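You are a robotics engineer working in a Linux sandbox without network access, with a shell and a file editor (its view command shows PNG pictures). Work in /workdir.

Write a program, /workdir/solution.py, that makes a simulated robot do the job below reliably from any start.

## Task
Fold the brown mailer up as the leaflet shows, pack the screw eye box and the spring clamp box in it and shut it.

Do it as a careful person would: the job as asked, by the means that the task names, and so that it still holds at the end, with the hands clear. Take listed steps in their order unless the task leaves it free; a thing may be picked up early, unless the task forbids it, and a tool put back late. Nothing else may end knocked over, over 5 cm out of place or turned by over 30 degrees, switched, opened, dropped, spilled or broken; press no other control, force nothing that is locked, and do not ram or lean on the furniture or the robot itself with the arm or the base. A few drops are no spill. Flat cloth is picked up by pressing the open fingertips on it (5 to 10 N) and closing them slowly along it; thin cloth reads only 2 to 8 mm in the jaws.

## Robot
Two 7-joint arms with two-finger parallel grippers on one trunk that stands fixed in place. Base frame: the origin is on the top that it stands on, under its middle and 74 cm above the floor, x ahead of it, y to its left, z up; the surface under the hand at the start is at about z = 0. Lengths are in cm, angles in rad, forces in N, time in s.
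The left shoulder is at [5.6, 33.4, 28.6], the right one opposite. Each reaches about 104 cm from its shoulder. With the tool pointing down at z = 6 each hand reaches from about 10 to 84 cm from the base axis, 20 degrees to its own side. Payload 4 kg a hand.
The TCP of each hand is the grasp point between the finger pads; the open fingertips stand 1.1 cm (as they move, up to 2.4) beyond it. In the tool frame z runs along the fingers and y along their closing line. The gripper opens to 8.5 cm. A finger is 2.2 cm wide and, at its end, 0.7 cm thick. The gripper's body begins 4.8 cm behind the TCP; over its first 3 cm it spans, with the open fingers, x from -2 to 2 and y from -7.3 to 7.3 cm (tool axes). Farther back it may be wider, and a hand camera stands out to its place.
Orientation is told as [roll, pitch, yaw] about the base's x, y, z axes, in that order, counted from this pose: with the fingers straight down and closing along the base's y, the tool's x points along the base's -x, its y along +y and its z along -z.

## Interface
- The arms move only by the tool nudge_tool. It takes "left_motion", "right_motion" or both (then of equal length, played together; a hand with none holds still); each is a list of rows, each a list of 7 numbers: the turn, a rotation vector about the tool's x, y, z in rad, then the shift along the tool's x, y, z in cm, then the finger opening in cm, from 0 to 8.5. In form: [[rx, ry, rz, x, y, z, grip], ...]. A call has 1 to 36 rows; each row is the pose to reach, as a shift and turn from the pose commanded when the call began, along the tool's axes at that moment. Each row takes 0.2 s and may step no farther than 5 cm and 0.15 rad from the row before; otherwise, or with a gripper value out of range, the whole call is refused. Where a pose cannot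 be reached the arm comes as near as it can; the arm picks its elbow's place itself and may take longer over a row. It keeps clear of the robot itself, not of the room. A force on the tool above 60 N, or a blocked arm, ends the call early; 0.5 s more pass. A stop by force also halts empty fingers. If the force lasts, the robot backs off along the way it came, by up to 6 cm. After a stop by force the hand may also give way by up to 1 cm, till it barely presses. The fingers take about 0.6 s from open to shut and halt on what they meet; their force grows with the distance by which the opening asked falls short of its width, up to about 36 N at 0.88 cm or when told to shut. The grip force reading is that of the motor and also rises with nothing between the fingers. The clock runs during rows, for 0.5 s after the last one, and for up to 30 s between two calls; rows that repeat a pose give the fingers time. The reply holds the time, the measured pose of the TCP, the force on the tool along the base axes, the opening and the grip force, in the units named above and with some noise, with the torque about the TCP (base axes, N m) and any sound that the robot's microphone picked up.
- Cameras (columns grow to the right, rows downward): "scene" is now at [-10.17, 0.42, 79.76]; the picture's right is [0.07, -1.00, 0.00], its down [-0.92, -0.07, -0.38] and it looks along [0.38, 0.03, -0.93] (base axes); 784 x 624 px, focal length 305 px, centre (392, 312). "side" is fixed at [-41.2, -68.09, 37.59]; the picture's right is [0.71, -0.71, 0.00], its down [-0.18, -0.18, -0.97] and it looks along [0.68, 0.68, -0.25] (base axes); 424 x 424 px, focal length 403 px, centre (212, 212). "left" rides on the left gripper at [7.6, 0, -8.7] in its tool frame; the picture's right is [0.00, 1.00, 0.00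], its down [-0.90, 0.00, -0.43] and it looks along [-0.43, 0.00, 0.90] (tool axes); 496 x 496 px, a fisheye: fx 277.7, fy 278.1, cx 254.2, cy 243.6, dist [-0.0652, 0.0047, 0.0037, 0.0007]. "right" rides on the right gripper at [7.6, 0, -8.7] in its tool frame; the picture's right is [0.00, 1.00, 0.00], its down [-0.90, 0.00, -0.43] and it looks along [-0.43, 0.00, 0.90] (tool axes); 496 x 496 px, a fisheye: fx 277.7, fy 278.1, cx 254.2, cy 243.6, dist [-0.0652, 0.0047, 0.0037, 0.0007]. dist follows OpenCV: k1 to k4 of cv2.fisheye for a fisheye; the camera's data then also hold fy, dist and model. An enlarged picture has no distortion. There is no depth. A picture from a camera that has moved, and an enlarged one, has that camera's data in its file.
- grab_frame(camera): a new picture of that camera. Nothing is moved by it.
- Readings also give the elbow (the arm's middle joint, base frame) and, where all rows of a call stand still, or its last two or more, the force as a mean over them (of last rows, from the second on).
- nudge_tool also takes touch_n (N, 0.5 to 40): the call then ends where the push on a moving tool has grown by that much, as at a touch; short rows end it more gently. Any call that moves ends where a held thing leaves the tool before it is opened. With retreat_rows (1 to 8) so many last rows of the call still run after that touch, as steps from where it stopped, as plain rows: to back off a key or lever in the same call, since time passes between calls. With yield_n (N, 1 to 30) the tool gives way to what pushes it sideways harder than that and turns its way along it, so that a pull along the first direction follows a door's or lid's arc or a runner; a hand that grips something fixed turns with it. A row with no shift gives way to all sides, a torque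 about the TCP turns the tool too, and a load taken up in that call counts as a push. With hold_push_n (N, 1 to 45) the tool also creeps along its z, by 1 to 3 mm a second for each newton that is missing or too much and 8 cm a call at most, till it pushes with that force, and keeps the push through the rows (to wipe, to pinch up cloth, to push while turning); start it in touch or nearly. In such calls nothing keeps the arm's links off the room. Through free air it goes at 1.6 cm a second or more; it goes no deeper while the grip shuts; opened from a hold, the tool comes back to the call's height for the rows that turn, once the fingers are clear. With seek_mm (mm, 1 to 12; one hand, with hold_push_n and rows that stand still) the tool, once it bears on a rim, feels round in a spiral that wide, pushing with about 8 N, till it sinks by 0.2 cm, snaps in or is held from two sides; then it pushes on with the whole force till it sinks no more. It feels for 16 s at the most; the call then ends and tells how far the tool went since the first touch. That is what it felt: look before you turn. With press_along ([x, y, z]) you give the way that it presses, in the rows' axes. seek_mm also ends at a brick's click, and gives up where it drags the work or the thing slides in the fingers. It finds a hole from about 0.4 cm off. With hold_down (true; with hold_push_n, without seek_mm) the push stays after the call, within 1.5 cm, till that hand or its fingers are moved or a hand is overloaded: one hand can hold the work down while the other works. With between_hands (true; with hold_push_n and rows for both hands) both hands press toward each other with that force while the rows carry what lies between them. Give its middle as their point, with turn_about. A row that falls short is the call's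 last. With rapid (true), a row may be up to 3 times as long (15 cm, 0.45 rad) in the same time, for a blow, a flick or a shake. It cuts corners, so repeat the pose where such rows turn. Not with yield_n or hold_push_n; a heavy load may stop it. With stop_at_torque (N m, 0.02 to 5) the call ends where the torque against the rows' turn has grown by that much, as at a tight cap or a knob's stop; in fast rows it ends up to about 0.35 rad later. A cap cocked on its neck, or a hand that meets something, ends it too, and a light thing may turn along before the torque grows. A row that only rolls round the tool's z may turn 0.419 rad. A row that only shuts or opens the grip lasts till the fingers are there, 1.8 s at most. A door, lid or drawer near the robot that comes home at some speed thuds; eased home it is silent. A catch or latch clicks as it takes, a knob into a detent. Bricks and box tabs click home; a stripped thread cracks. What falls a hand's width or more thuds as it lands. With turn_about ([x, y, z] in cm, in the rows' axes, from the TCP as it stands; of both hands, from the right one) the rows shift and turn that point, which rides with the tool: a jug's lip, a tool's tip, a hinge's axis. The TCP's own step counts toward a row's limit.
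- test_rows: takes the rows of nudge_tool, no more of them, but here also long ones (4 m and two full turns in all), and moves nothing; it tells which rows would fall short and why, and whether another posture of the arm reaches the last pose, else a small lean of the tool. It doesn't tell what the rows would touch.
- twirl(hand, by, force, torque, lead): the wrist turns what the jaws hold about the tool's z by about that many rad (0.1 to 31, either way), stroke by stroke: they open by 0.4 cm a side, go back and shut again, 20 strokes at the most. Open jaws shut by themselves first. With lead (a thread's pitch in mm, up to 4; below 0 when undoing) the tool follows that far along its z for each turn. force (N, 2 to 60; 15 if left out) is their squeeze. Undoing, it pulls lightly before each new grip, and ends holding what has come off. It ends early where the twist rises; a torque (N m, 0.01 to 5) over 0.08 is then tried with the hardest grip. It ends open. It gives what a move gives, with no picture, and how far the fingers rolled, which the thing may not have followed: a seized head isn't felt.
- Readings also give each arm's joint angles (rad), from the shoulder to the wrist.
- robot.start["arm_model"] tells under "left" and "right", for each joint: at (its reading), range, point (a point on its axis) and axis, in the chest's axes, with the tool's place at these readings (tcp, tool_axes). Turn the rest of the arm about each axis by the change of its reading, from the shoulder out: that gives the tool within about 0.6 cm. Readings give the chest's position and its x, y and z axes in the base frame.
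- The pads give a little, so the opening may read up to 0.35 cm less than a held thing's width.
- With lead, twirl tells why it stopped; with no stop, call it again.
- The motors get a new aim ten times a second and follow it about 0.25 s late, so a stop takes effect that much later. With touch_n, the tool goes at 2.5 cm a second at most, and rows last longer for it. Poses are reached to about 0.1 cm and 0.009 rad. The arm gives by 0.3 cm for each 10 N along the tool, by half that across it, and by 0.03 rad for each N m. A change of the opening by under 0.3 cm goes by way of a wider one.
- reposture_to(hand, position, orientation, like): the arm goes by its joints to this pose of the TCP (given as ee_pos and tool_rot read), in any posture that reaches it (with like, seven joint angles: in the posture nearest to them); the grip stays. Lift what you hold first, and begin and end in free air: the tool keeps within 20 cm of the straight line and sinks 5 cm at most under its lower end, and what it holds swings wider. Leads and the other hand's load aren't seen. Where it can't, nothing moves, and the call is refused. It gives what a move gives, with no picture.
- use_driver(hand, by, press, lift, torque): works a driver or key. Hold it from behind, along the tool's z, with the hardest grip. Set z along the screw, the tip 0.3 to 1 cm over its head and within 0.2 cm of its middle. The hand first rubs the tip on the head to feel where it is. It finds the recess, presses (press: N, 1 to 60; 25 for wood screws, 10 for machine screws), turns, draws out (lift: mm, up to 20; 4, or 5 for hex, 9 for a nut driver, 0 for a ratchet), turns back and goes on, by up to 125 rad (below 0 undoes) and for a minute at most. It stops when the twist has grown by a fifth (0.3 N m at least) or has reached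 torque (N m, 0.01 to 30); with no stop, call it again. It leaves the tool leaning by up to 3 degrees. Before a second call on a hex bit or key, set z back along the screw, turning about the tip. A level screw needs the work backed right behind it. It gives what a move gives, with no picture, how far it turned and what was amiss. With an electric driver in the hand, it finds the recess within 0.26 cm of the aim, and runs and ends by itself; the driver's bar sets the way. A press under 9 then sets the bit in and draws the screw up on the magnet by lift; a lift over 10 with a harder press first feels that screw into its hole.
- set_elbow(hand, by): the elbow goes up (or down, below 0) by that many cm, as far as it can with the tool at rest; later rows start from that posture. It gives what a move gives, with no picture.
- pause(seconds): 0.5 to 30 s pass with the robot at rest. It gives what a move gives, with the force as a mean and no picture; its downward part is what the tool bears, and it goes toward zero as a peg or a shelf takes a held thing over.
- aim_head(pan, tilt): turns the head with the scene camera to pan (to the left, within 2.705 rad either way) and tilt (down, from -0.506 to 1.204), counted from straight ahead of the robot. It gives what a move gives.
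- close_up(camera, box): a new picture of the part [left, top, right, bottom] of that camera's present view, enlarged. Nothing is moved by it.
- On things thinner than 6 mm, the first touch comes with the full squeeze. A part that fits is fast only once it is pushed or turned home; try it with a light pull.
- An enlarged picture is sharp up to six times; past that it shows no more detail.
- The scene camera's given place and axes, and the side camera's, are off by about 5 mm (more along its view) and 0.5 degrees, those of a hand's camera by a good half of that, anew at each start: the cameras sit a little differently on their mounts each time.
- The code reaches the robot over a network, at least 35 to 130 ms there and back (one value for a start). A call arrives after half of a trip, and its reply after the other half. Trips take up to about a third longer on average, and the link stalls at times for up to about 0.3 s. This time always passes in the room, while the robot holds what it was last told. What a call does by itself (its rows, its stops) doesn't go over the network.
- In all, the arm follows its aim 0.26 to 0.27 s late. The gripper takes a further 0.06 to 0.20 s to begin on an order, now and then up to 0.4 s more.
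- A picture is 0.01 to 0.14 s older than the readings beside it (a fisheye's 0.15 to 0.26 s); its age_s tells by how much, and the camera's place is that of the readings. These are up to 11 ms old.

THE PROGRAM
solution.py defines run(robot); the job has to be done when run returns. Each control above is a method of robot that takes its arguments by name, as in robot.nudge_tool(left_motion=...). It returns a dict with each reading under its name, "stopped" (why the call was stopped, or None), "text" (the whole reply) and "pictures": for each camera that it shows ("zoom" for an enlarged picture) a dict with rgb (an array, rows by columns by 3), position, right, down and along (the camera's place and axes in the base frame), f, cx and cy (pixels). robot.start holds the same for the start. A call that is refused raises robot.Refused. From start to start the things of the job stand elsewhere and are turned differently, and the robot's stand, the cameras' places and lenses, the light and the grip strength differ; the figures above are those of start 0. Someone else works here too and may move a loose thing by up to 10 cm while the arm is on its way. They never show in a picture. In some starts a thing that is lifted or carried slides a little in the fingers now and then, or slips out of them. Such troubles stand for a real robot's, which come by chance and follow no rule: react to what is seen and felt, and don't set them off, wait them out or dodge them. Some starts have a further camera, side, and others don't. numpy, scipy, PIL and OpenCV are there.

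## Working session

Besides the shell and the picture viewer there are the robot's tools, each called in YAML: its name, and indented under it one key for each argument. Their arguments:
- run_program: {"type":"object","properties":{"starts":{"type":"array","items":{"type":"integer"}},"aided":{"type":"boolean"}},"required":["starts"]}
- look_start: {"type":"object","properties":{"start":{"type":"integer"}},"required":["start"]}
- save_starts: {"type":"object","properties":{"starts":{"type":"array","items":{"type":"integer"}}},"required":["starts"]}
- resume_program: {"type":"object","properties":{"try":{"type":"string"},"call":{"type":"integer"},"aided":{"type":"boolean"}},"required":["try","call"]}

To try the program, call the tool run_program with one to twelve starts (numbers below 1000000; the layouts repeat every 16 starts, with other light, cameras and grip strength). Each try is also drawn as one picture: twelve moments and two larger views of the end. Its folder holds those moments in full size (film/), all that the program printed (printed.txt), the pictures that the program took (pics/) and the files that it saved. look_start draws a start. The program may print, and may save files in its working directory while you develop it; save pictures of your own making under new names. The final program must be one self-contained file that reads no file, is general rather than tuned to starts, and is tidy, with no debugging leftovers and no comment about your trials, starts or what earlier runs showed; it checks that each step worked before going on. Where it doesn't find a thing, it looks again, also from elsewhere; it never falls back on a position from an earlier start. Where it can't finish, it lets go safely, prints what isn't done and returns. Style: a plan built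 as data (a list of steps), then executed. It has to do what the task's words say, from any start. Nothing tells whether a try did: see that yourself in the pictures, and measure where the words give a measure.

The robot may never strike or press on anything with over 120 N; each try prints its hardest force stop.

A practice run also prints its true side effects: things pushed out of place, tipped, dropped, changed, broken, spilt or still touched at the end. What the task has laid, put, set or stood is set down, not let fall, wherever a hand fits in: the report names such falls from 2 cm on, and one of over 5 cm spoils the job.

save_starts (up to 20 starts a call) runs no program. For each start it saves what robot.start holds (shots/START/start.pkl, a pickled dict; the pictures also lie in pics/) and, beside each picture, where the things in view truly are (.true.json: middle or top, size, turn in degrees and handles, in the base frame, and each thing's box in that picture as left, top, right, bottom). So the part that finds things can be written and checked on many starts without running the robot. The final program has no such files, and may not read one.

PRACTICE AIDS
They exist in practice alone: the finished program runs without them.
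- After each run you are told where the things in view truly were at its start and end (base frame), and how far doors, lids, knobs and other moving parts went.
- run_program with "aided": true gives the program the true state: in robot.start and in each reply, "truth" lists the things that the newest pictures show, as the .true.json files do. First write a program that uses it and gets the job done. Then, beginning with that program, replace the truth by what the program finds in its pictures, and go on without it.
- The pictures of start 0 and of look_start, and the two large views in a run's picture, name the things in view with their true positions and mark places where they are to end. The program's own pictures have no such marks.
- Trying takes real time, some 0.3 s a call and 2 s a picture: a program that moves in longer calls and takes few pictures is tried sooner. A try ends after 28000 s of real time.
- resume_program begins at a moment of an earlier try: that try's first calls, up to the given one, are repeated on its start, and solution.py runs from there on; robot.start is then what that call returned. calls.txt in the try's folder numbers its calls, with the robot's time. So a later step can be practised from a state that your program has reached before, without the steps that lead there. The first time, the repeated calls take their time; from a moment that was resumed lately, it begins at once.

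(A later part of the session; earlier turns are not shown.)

```bash
cd /workdir && ls && cat src/a_base.py && cat src/b_vision.py
```

```text
__pycache__
close050.py
e1.py
geo.py
last
lib.py
mk
off.py
old
pics
rect0.py
runs
shots
solution.py
src
st.py
start0
t1.py
t2.py
t3.py
tops.py
v
"""Fold a roll-end mailer with two hands, pack two small boxes in it and shut it.

Lengths are in cm and angles in degrees. The mailer's frame has its origin under the middle of
its floor, u along the front wall, v toward the lid and z up. A pose is (x, y, yaw).
"""
import itertools
from collections import namedtuple

import cv2
import numpy as np
from scipy import ndimage, sparse
from scipy.sparse.csgraph import dijkstra
from scipy.spatial.transform import Rotation


class Trouble(Exception):
    """A step did not have its effect."""


# ---------------------------------------------------------------- geometry

def vec(*values):
    return np.array(values, float)


def sin(a):
    return np.sin(np.radians(a))


def cos(a):
    return np.cos(np.radians(a))


def wrap(a):
    return (a + 180) % 360 - 180


def norm(v):
    return np.linalg.norm(v, axis=-1)


def unit(v):
    return v / np.maximum(norm(v), 1e-9)[..., None]


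def dot(a, b):
    return (a * b).sum(-1)


def heading(v):
    return np.degrees(np.arctan2(v[..., 1], v[..., 0]))


def turn(rotvec):
    return Rotation.from_rotvec(rotvec, degrees=True).as_matrix()


def rx(a):
    return turn([a, 0, 0])


def ry(a):
    return turn([0, a, 0])


def rz(a):
    return turn(np.multiply.outer(a, [0, 0, 1.0]))


def to_world(pose, points):
    """Points (n, 3) of a thing at one pose (3,) or at many (m, 3)."""
    pose, points = np.asarray(pose, float), np.asarray(points, float)
    moved = points @ np.swapaxes(rz(pose[..., 2]), -1, -2)
    origin = pose * [1, 1, 0]
    return moved + (origin[:, None] if pose.ndim > 1 else origin)


def to_local(pose, points):
    return (points - pose * [1, 1, 0]) @ rz(pose[2])


def along_outline(corners, pitch, trim=0.0):
    """Points on a closed outline, and the direction of the outline at each."""
    points, directions = [], []
    for a, b in zip(corners, np.roll(corners, -1, 0)):
        length = norm(b - a)
        if length > 2 * trim:
            for s in np.linspace(trim, length - trim, int((length - 2 * trim) / pitch) + 2):
                points.append(a + unit(b - a) * s)
                directions.append(unit(b - a))
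    return np.array(points), np.array(directions)


UP = vec(0, 0, 1)

# ---------------------------------------------------------------- the things

CARD = 0.3
Panel = namedtuple("Panel", "parent hinge axis outline")


def rectangle(u0, u1, v0, v1):
    return [(u0, v0), (u1, v0), (u1, v1), (u0, v1)]


def blank_panels():
    panels = {
        "floor": Panel(None, None, None, rectangle(-9.3, 9.3, -5.4, 5.4)),
        "front": Panel("floor", (0, -5.4), (-1, 0), rectangle(-9, 9, -10.8, -5.4)),
        "back": Panel("floor", (0, 5.4), (1, 0), rectangle(-9, 9, 5.4, 10.9)),
        "lid": Panel("back", (0, 10.9), (1, 0), rectangle(-8.2, 8.2, 10.9, 21.3)),
        "flap": Panel("lid", (0, 21.3), (1, 0), [(-7.7, 21.3), (7.7, 21.3), (7.7, 24.3), (7.1, 25.4),
                                                 (6, 26), (-6, 26), (-7.1, 25.4), (-7.7, 24.3)]),
    }
    ear = np.array([(9, 5.7), (13.85, 5.7), (13.85, 9.1), (11.4, 10.5), (9, 10.6)])
    wing = [(8.2, 11.1), (9.5, 11.4), (10.5, 12.2), (12.7, 15.5), (12.7, 18.9), (8.2, 20.5)]
    inner = [(15.5, -5.1), (20.6, -4.8), (20.6, -3.8), (20.9, -3.8), (20.9, -1.85), (20.6, -1.85)]
    inner += [(u, -v) for u, v in inner[::-1]]
    for s in (1, -1):
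        for name, parent, u, outline in (
                ("front ear", "front", 9, ear * [1, -1]), ("back ear", "back", 9, ear), ("wing", "lid", 8.2, wing),
                ("outer", "floor", 9.3, rectangle(9.3, 14.8, -5.5, 5.5)),
                ("top", ("outer", s), 14.8, rectangle(14.8, 15.5, -5.3, 5.3)), ("inner", ("top", s), 15.5, inner)):
            panels[name, s] = Panel(parent, (s * u, 0), (0, -s), np.array(outline) * [s, 1])
    return panels


PANELS = blank_panels()
BOXES = {"screw eye box": (9.2, 4.6, 2.0), "spring clamp box": (7.6, 4.2, 1.8)}


def panel_corners(name, folds, z=CARD / 2):
    """The outline of a panel in the mailer's frame, with the creases at the given angles."""
    outline = np.array(PANELS[name].outline, float)
    points = np.c_[outline, np.full(len(outline), z)]
    while PANELS[name].parent:
        panel = PANELS[name]
        hinge = vec(*panel.hinge, CARD / 2)
        points = (points - hinge) @ turn(vec(*panel.axis, 0) * folds.get(name, 0)).T + hinge
        name = panel.parent
    return points


def box_faces(length, width, height):
    ring = np.array(rectangle(-length / 2, length / 2, -width / 2, width / 2))
    low, high = np.c_[ring, np.zeros(4)], np.c_[ring, np.full(4, height)]
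    return [high] + [np.array([low[i - 1], low[i], high[i], high[i - 1]]) for i in range(4)]


class Shape:
    """Flat faces of one colour. Only the firm ones are known well enough to measure by."""

    def __init__(self, colour, firm, loose=()):
        self.colour = colour
        self.outlines = [along_outline(face, 1.5)[0] for face in (*firm, *loose)]
        self.cloud = np.vstack(self.outlines)
        parts = []
        for face in firm:
            points, directions = along_outline(face, 0.7, 0.5)
            inward = face.mean(0) - points
            parts.append((points, directions, unit(inward - directions * dot(inward, directions)[:, None])))
        self.edge, self.tangent, self.inward = (np.vstack(part) for part in zip(*parts))


def mailer_shape(folds):
    """Creases that are flat, held or locked at a right angle are firm; the others rest anywhere."""
    def firm(name):
        return name is None or (folds.get(name, 0) in (0, 90) and firm(PANELS[name].parent))

    faces = {True: [], False: []}
    for name in PANELS:
        faces[firm(name)] += [panel_corners(name, folds, z) for z in (0, CARD)]
    return Shape("card", faces[True], faces[False])


def box_shape(name):
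    return Shape(name, box_faces(*BOXES[name]))


# ---------------------------------------------------------------- seeing

CAMERAS = ("scene", "left", "right")


class Picture:
    def __init__(self, camera, data):
        self.camera, self.data = camera, data
        self.position = np.array(data["position"], float)
        self.axes = np.array([data["right"], data["down"], data["along"]], float)
        rgb = cv2.GaussianBlur(np.asarray(data["rgb"], np.float32), (0, 0), 1.0) + 6
        self.light = rgb.mean(2)
        self.tint = np.log(rgb[..., [0, 2]] / rgb[..., [1]])
        green = (self.tint.sum(2) < -0.2) & (self.tint[..., 0] < -0.05) & (self.light > 50)
        table_tint = np.median(self.tint[green], 0) if green.sum() > 500 else (-0.2, -0.11)
        red, blue = np.moveaxis(self.tint - table_tint, 2, 0)
        self.masks = {
            "table": (abs(red + blue) < 0.12) & (abs(red - blue) < 0.27) & (red < 0.16) & (self.light > 30),
            "card": (red - blue > 0.3) & (red > 0.2) & (red < 0.7) & (red + blue < 0.36) & (self.light > 30),
            "screw eye box": (blue > 0.38) & (blue - red > 0.42) & (self.light > 25),
            "spring clamp box": (red > 0.62) & (red + blue > 0.62) & (self.light > 25),
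        }

    def project(self, points, error=np.zeros(6)):
        """Pixels of points, for a camera that sits off by this shift and turn along its own axes."""
        data = self.data
        seen = ((points - self.position) @ self.axes.T - error[:3]) @ turn(error[3:])
        flat = seen[..., :2] / np.maximum(seen[..., 2:], 1e-3)
        if data.get("model") == "fisheye":
            angle = np.arctan(norm(flat))
            flat = unit(flat) * (angle * np.polyval([*data["dist"][::-1], 1], angle ** 2))[..., None]
        return np.clip(flat * [data["f"], data.get("fy", data["f"])] + [data["cx"], data["cy"]], -9000, 9000)

    def on_plane(self, pixel, z):
        data = self.data
        flat = (pixel - vec(data["cx"], data["cy"])) / data["f"]
        if data.get("model") == "fisheye":
            angles = np.linspace(0, 1.5, 100)
            radii = angles * np.polyval([*data["dist"][::-1], 1], angles ** 2)
            flat = unit(flat) * np.tan(np.interp(norm(flat), radii, angles))
        ray = vec(*flat, 1) @ self.axes
        return self.position + ray * (z - self.position[2]) / min(ray[2], -1e-3)

    def scale(self, points):
        return self.data["f"] / norm(points - self.position)


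def sample(image, pixels, order=0):
    return ndimage.map_coordinates(image.astype(np.float32), [pixels[..., 1], pixels[..., 0]], order=order)


def pose_grid(xs, ys, yaws):
    return np.stack(np.meshgrid(xs, ys, yaws, indexing="ij"), -1).reshape(-1, 3).astype(float)


class Gauge:
    """Finds poses in pictures, and learns from them how the cameras sit on their mounts."""

    def __init__(self):
        self.errors = np.zeros((3, 6))
        self.spread = np.diag(np.square([0.5, 0.5, 1, 0.5, 0.5, 0.5] + [0.3, 0.3, 0.5, 0.3, 0.3, 0.3] * 2))

    def error(self, picture):
        return self.errors[CAMERAS.index(picture.camera)]

    def cover(self, pictures, colour, points):
        """For each picture, which of the points show this colour, and which the bare table."""
        pixels = [picture.project(points, self.error(picture)) for picture in pictures]
        return [np.array([sample(picture.masks[kind], px) for picture, px in zip(pictures, pixels)])
                for kind in (colour, "table")]

    def search(self, pictures, shape, around, reach, swing):
        """The pose near this one at which the shape covers most of its colour and least of the table."""
        points = (shape.edge + 0.25 * shape.inward)[::max(1, len(shape.edge) // 130)]
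        step, turn_step = reach / 7, max(swing / 24, 5)
        for _ in range(2):
            shifts = np.arange(-reach, reach + 1e-6, step)
            poses = around + pose_grid(shifts, shifts, np.arange(-swing, swing + 1e-6, turn_step))
            own, table = self.cover(pictures, shape.colour, to_world(poses, points))
            around = poses[(own - 2 * table).mean((0, 2)).argmax()]
            reach, swing, step, turn_step = step, turn_step, step / 4, turn_step / 4
        return around

    def edges(self, picture, error, shape, pose, reach):
        """Outline points that meet the table in the picture: point, outward normal and pixel found."""
        def project(points):
            return picture.project(to_world(pose, points), error)

        pixels = project(shape.edge)
        normal = unit(project(shape.edge + 0.1 * shape.tangent) - pixels)[:, ::-1] * [1, -1]
        normal *= np.sign(dot(normal, pixels - project(shape.edge + 0.1 * shape.inward)))[:, None]
        scale = picture.scale(to_world(pose, shape.edge))[:, None]
        drawn = np.zeros(np.multiply(picture.light.shape, 3), np.uint8)
        for outline in shape.outlines:
            cv2.fillPoly(drawn, [np.round(project(outline) * 3).astype(np.int32)], 1)
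        keep = (pixels > 4).all(1) & (pixels < np.subtract(picture.light.shape[::-1], 5)).all(1)
        for gap in (0.6, 0.3 * scale, 0.6 * scale, scale):
            keep &= sample(drawn, (pixels + normal * gap) * 3) == 0
        pixels, normal, scale = pixels[keep], normal[keep], scale[keep]
        blur = np.maximum(2.5, 0.25 * scale)
        count = int(4 * reach * np.median(scale / blur)) + 5 if keep.any() else 5
        rays = pixels[:, None] + (np.arange(-count, count + 1) * blur / 4)[..., None] * normal[:, None]
        tint = np.stack([sample(picture.tint[..., i], rays, 1) for i in (0, 1)], -1)
        meets = sample(picture.masks[shape.colour], rays)[:, :-8] * sample(picture.masks["table"], rays)[:, 8:]
        change = meets * norm(tint[:, 2:-6] - tint[:, 6:-2])
        weight = change ** 2 * (abs(np.arange(change.shape[1]) - change.argmax(1)[:, None]) <= 3)
        found = weight.sum(1) > 0
        seen = (weight[..., None] * rays[:, 4:-4]).sum(1)[found] / weight.sum(1)[found, None]
        return shape.edge[keep][found], (normal / scale)[found], seen

    def fit(self, pictures, shape, guess, learn=True):
        """Fits the outline. Gives the pose, or None where the pictures do not bear it out."""
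        prior = np.r_[self.errors.ravel(), guess]
        trust = np.diag(np.r_[np.zeros(18), 1, 1, 0.1])
        trust[:18, :18] = np.linalg.inv(self.spread)
        state = prior.copy()
        for reach in (1.6, 1.0, 0.6, 0.5):
            slots = [slice(6 * CAMERAS.index(p.camera), 6 * CAMERAS.index(p.camera) + 6) for p in pictures]
            found = [self.edges(p, state[slot], shape, state[18:], reach) for p, slot in zip(pictures, slots)]

            def misses(x):
                return np.concatenate([dot(p.project(to_world(x[18:], points), x[slot]) - seen, normal)
                                       for p, slot, (points, normal, seen) in zip(pictures, slots, found)])

            slopes = np.array([misses(state + 0.01 * e) - misses(state) for e in np.eye(21)]).T / 0.01
            for _ in range(4):
                miss = misses(state)
                weighted = slopes.T * 25 / (1 + (miss / (0.25 * reach)) ** 2) ** 2
                total = trust + weighted @ slopes
                state = state - np.linalg.solve(total, trust @ (state - prior) + weighted @ miss)
        inside = to_world(state[18:], shape.edge + 0.5 * shape.inward)
        bare = max(sample(p.masks["table"], p.project(inside, state[slot])).mean() for p, slot in zip(pictures, slots))
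        self.quality = (abs(miss) < 0.15).sum(), len(miss), bare
        if (abs(miss) < 0.15).sum() < max(14, 0.55 * len(miss)) or bare > 0.07:
            return None
        if learn:
            self.errors = state[:18].reshape(3, 6)
            self.spread = np.linalg.inv(total)[:18, :18] + np.eye(18) * 0.01 ** 2
        return state[18:]

    def find(self, pictures, shape, room, area, learn=True):
        """Looks for the shape wherever a patch of its colour, of about this area in cm2, lies on the table."""
        patches = []
        for picture in pictures:
            mask = cv2.morphologyEx(picture.masks[shape.colour].astype(np.uint8), cv2.MORPH_CLOSE, np.ones((5, 5)))
            _, _, stats, middles = cv2.connectedComponentsWithStats(mask)
            for size, middle in zip(stats[1:, cv2.CC_STAT_AREA], middles[1:]):
                place = picture.on_plane(middle, 0.5)
                share = size / picture.scale(place) ** 2 / area
                if 0.1 < share < 4 and room.inset(place) > -2:
                    patches.append((size, *place[:2]))
        for _, x, y in sorted(patches, reverse=True)[:4]:
            guess = self.search(pictures, shape, vec(x, y, 0), 0.55 * area ** 0.5, 180)
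            pose = self.fit(pictures, shape, guess, learn)
            if pose is not None:
                return pose
        return None


def to_segment(points, a, b):
    t = np.clip((points - a) @ (b - a) / dot(b - a, b - a), 0, 1)
    return norm(points - a - t[..., None] * (b - a))


# The robot's own fixed parts, as capsules: two arm bases and the camera pole with its foot.
MOUNTS = [(vec(6, y, z0), vec(6, y, z1), r) for y in (33, -33) for z0, z1, r in ((0, 20, 5.2), (26, 29, 8))] + [
    (vec(0, 0, 0), vec(0, 0, 5), 5.6), (vec(-8, 0, 9), vec(4.5, 0, 9), 3.8), (vec(0, 0, 10), vec(-17, 0, 78), 3),
    (vec(-14, -5, 80), vec(-14, 5, 80), 9)]


class Room:
    """The table, the walls by it and the leaflet stand, from the scene camera's pictures."""
    LOW, SIZE = vec(-40, -100, 0), (150, 200, 85)
    STAND_WIDTH, STAND_DEPTH, STAND_HEIGHT, STAND_SLOPE = 42, 20, 27, 64

    def __init__(self, pictures, robot_balls):
        self.cells = np.moveaxis(np.indices(self.SIZE, np.float32), 0, -1) + self.LOW.astype(np.float32)
        self.ground = ground = self.cells[:, :, 0]
        self.seen, self.green = np.zeros((2, *self.SIZE[:2]), bool)
        light = np.zeros(self.SIZE[:2])
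        balls = list(robot_balls) + [(p, r) for a, b, r in MOUNTS[:-1] for p in np.linspace(a, b, 14)]
        for picture in pictures:
            pixels = picture.project(ground)
            green = sample(picture.masks["table"], pixels) > 0
            clear = sample(picture.light, pixels) > 0
            rays = unit(ground - picture.position)
            for middle, radius in balls:
                clear &= norm(np.cross(rays, middle - picture.position)) > radius + 1.5
            light[clear] = sample(picture.light, pixels)[clear]
            self.seen |= clear
            self.green |= ndimage.binary_opening(green, np.ones((3, 3)))
        labels, count = ndimage.label(ndimage.binary_dilation(self.green, iterations=8))
        self.green &= labels == 1 + np.argmax(ndimage.sum(self.green, labels, range(1, count + 1)))
        middle, size, angle = cv2.minAreaRect(ground[self.green][:, :2])
        self.sides = [(n, n @ vec(*middle, 0) + size[i % 2] / 2) for i, n in enumerate(rz(angle + 90 * np.arange(4))[..., 0])]
        self.walls = []
        for normal, offset in self.sides:
            beyond = ground @ normal - offset
            strip = self.seen & (beyond > 2) & (beyond < 8) & (beyond > -self.inset(ground) - 0.01)
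            if strip.sum() > 30 and np.median(light[strip]) > 0.75 * np.median(light[self.green & self.seen]):
                self.walls.append((normal, offset))
        self.stand = self.field = None

    def inset(self, points):
        """How far points lie inside the table's edge."""
        return np.min([offset - points @ normal for normal, offset in self.sides], 0)

    def find_stand(self, blank):
        """The stand is the large thing on the table that is not the blank; its foot is its longest border."""
        other = (self.seen & ~self.green & (self.inset(self.ground) > 1)).astype(np.uint8)
        for outline in blank:
            corners = np.round(outline - self.LOW)[:, 1::-1].astype(np.int32)
            cv2.fillPoly(other, [corners], 0)
            cv2.polylines(other, [corners], True, 0, 2)
        other = ndimage.binary_opening(other, np.ones((3, 3)))
        other &= ndimage.binary_dilation(ndimage.binary_opening(other, np.ones((8, 8))), iterations=3)
        border = self.ground[other & ndimage.binary_dilation(self.green, iterations=2)]
        if other.sum() < 150 or len(border) < 20:
            return
        best = 0
        for yaw in range(360):
            across, depth = (border @ rz(yaw))[:, :2].T
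            front = np.percentile(depth, 3)
            foot = across[depth < front + 1.5]
            if len(foot) * np.ptp(foot) > best:
                best = len(foot) * np.ptp(foot)
                half = max(np.ptp(foot) / 2, self.STAND_WIDTH - np.ptp(foot) / 2)
                self.stand = vec(*(rz(yaw) @ vec((foot.min() + foot.max()) / 2, front - 0.5, 0))[:2], yaw), half

    def map_out(self, blank):
        self.find_stand(blank)
        gaps = [to_segment(self.cells, a, b) - r for a, b, r in MOUNTS]
        gaps += [offset - self.cells @ normal for normal, offset in self.walls]
        if self.stand:
            u, v, z = np.moveaxis(to_local(self.stand[0], self.cells), -1, 0)
            side = abs(u) - self.stand[1]
            profile = np.max([z * cos(self.STAND_SLOPE) - v * sin(self.STAND_SLOPE), -v,
                              z - self.STAND_HEIGHT, v - self.STAND_DEPTH], 0)
            gaps.append(np.where((side > 0) & (profile > 0), np.hypot(side, profile), np.maximum(side, profile)))
        self.field = np.min(gaps, 0).astype(np.float32)
        self.flat_field = np.min([np.full(self.SIZE[:2], 50)] + [gap[..., 0] for gap in gaps[len(MOUNTS):]], 0)

    def gap(self, points, card=False):
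        """The distance to the nearest obstacle. Card that lies flat slides under the robot's mounts."""
        i, j, k = np.moveaxis(np.clip(np.rint(points - self.LOW).astype(int), 0, np.subtract(self.SIZE, 1)), -1, 0)
        return np.where(k < 2, self.flat_field[i, j], self.field[i, j, k]) if card else self.field[i, j, k]
```

```bash
cd /workdir && cat src/c_arm.py && cat off.py t3.py
```

```text
# ---------------------------------------------------------------- the arms

HANDS = ("left", "right")
OTHER = {"left": "right", "right": "left"}
SHOULDER = {"left": vec(6, 33, 28.6), "right": vec(6, -33, 28.6)}
UPPER_ARM, FOREARM, WRIST_TO_TCP = 42.1, 31.4, 31.0

# A hand's stance: the point between its fingertips, its tool axes and its opening.
Stance = namedtuple("Stance", "tip axes grip")


def finger_reach(grip):
    """How far the fingertips stand beyond the TCP."""
    return np.sqrt(5.75 ** 2 - (grip / 2 - 0.57) ** 2) - 3.32


def tool(camera, out=0, back=0):
    """Fingers down, the camera toward this heading, the wrist leaning toward +u and +v."""
    return rx(-back) @ ry(out) @ rz(camera) @ np.diag([1.0, -1, -1])


def stance(tip, axes, grip=0):
    return Stance(np.array(tip, float), axes, float(grip))


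def shifted(s, by=(0, 0, 0), draw=0, grip=None):
    return Stance(s.tip + by - draw * s.axes[:, 2], s.axes, s.grip if grip is None else grip)


def swung(s, rotation, about):
    return Stance(about + rotation @ (s.tip - about), rotation @ s.axes, s.grip)


def mirrored(s, side=-1):
    return Stance(s.tip * [side, 1, 1], s.axes * np.outer([side, 1, 1], [1, side, 1]), s.grip)


def placed(s, pose):
    """A stance in a thing's frame, seen from the robot, for one pose of the thing or for many."""
    return Stance(to_world(pose, s.tip[None])[..., 0, :], rz(pose[..., 2]) @ s.axes, s.grip)


def hand_balls(grip):
    """Balls round a hand: x, y in the tool's axes, height above the fingertips, radius."""
    finger = [(0, grip / 2 + 0.4, 1.2, 1.2), (0, grip / 2 + 0.6, 3.6, 1.4), (0, grip / 3 + 2.4, 6.4, 1.9),
              (0, grip / 7 + 4.6, 9.3, 1.8), (5, 2, 17.5, 2.9)]
    body = [(0, 0, 11, 3.6), (0, 0, 15, 4.1), (0, 0, 20, 4.8), (0, 0, 26.5, 5), (-3.7, 0, 12.5, 2.2), (8, 0, 12.2, 2.5)]
    return np.array(finger + [(x, -y, h, r) for x, y, h, r in finger] + body)


class Posture:
    """An arm with its elbow up, for one stance of its hand or for many."""

    def __init__(self, hand, s, elbow=None):
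        self.stance, shoulder = s, SHOULDER[hand]
        along = s.axes[..., 2]
        self.wrist = s.tip - along * (WRIST_TO_TCP + finger_reach(s.grip))
        span, line = norm(self.wrist - shoulder), unit(self.wrist - shoulder)
        across = unit(np.cross(UP, line))
        near = np.clip((span ** 2 + UPPER_ARM ** 2 - FOREARM ** 2) / (2 * span), 0, UPPER_ARM)[..., None]
        if elbow is None:
            elbow = shoulder + line * near + np.cross(line, across) * np.sqrt(UPPER_ARM ** 2 - near ** 2)
        forearm = unit(self.wrist - elbow)
        straight, aside, inward = dot(forearm, along), dot(across, along), dot(np.cross(across, forearm), along)
        level = across - (forearm + along) * (aside / np.maximum(1 + straight, 0.05))[..., None]
        twist = np.arctan2(dot(level, s.axes[..., 0]), -dot(level, s.axes[..., 1]))
        roll = np.arctan2(np.clip(aside, -0.25, 0.25) - aside, abs(inward) + 0.05) * np.tanh(8 * inward + 1)
        self.last_joint = wrap(np.degrees(twist - roll))
        bend = np.degrees(np.arccos(np.clip(straight, -1, 1)))
        self.slack = np.min([span - 24.6, 71.5 - span, (112 - bend) / 3, (168 - abs(self.last_joint)) / 7,
                             (150 - abs(heading(line))) / 7, norm((self.wrist - shoulder)[..., :2]) - 9], 0)
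        self.limbs = np.stack([s.tip - along * 19, s.tip - along * 26] + list(np.linspace(self.wrist, elbow, 5))
                              + list(np.linspace(elbow, shoulder, 5)[1:3]), -2)
        self.limb_radii = vec(4.6, 4.6, 4.8, 5, 5, 5.5, 6.5, 6.5, 6.5)

    def balls(self):
        hand = hand_balls(self.stance.grip)
        middles = self.stance.tip[..., None, :] + (hand[:, :3] * [1, 1, -1]) @ np.swapaxes(self.stance.axes, -1, -2)
        return np.concatenate([middles, self.limbs[..., 2:, :]], -2), np.r_[hand[:, 3], self.limb_radii[2:] + 1]

    def room_slack(self, room):
        """The least margin, in about cm, to the ends of the joints and to the room."""
        middles, radii = self.balls()
        return np.minimum(self.slack, (room.gap(middles) - radii).min(-1) - 0.5)


def ball_gap(a, a_radii, b, b_radii):
    return (norm(a[..., :, None, :] - b[..., None, :, :]) - a_radii[:, None] - b_radii).min((-1, -2))

import pickle,json,glob,time,sys
for f in sorted(glob.glob('src/*.py')): exec(compile(open(f).read(),f,'exec'))
np.set_printoptions(precision=2,suppress=True,linewidth=200)
def load(i):
    t=pickle.load(open(f'shots/{i}/start.pkl','rb')); th={}
    for f in glob.glob(f'shots/{i}/pics/*.true.json')+glob.glob(f'shots/{(i+16)%32}/pics/*.true.json'):
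        for x in json.load(open(f))['things']:
            if 'yaw' in x and 'centre' in x: th[x['name']]=vec(*x['centre'][:2],x['yaw'])
    pics=[Picture(c,t['pictures'][c]) for c in CAMERAS]; balls=[]
    for h in HANDS:
        R=Rotation.from_euler('xyz',t[h+'_tool_rot']).as_matrix()@np.diag([-1.,1,-1])
        balls+=zip(*Posture(h,Stance(vec(*t[h+'_ee_pos'])+R[:,2]*1.1,R,8.5),vec(*t[h+'_elbow'])).balls())
    return t,th,pics,Room(pics[:1],balls)
def dif(a,b,m=360): return None if a is None else np.r_[(a-b)[:2],(a[2]-b[2]+m/2)%m-m/2].round(1)
exec(open('off.py').read())
Q=np.vstack([np.loadtxt(f) for f in sorted(glob.glob('runs/0[45]*_start*/q.txt'))]); E=[]
for r in Q:
    R=Rotation.from_euler('xyz',r[4:7]).as_matrix()@np.diag([-1.,1,-1]); p=Posture(HANDS[int(1-r[0])],Stance(r[1:4]+R[:,2]*2.4,R,0))
    E.append(wrap(p.last_joint+np.degrees(r[13])*(1 if r[0] else -1)))
print(np.percentile(E,[0,5,50,95,100]))
for i in range(32):
    t0=time.time(); t,th,pics,room=load(i); g=Gauge(); sh=mailer_shape({})
    p=g.find(pics,sh,room,900); q=g.quality; room.find_stand([to_world(p if p is not None else th['brown mailer'],o) for o in sh.outlines])
    L=th.get('leaflet'); L=None if L is None or room.stand is None else dif(room.stand[0],vec(*to_world(L,[[0,-9.65,0]])[0,:2],L[2]))
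    print(i,dif(p,th['brown mailer']),'%d/%d %.2f'%q,*[dif(g.find(pics,box_shape(n),room,40,False),th[n],180) for n in BOXES],'T',*[round(o) for n,o in room.sides],'W',*[round(heading(n)) for n,o in room.walls],'S',L,room.stand and round(room.stand[1]),round(time.time()-t0))
```

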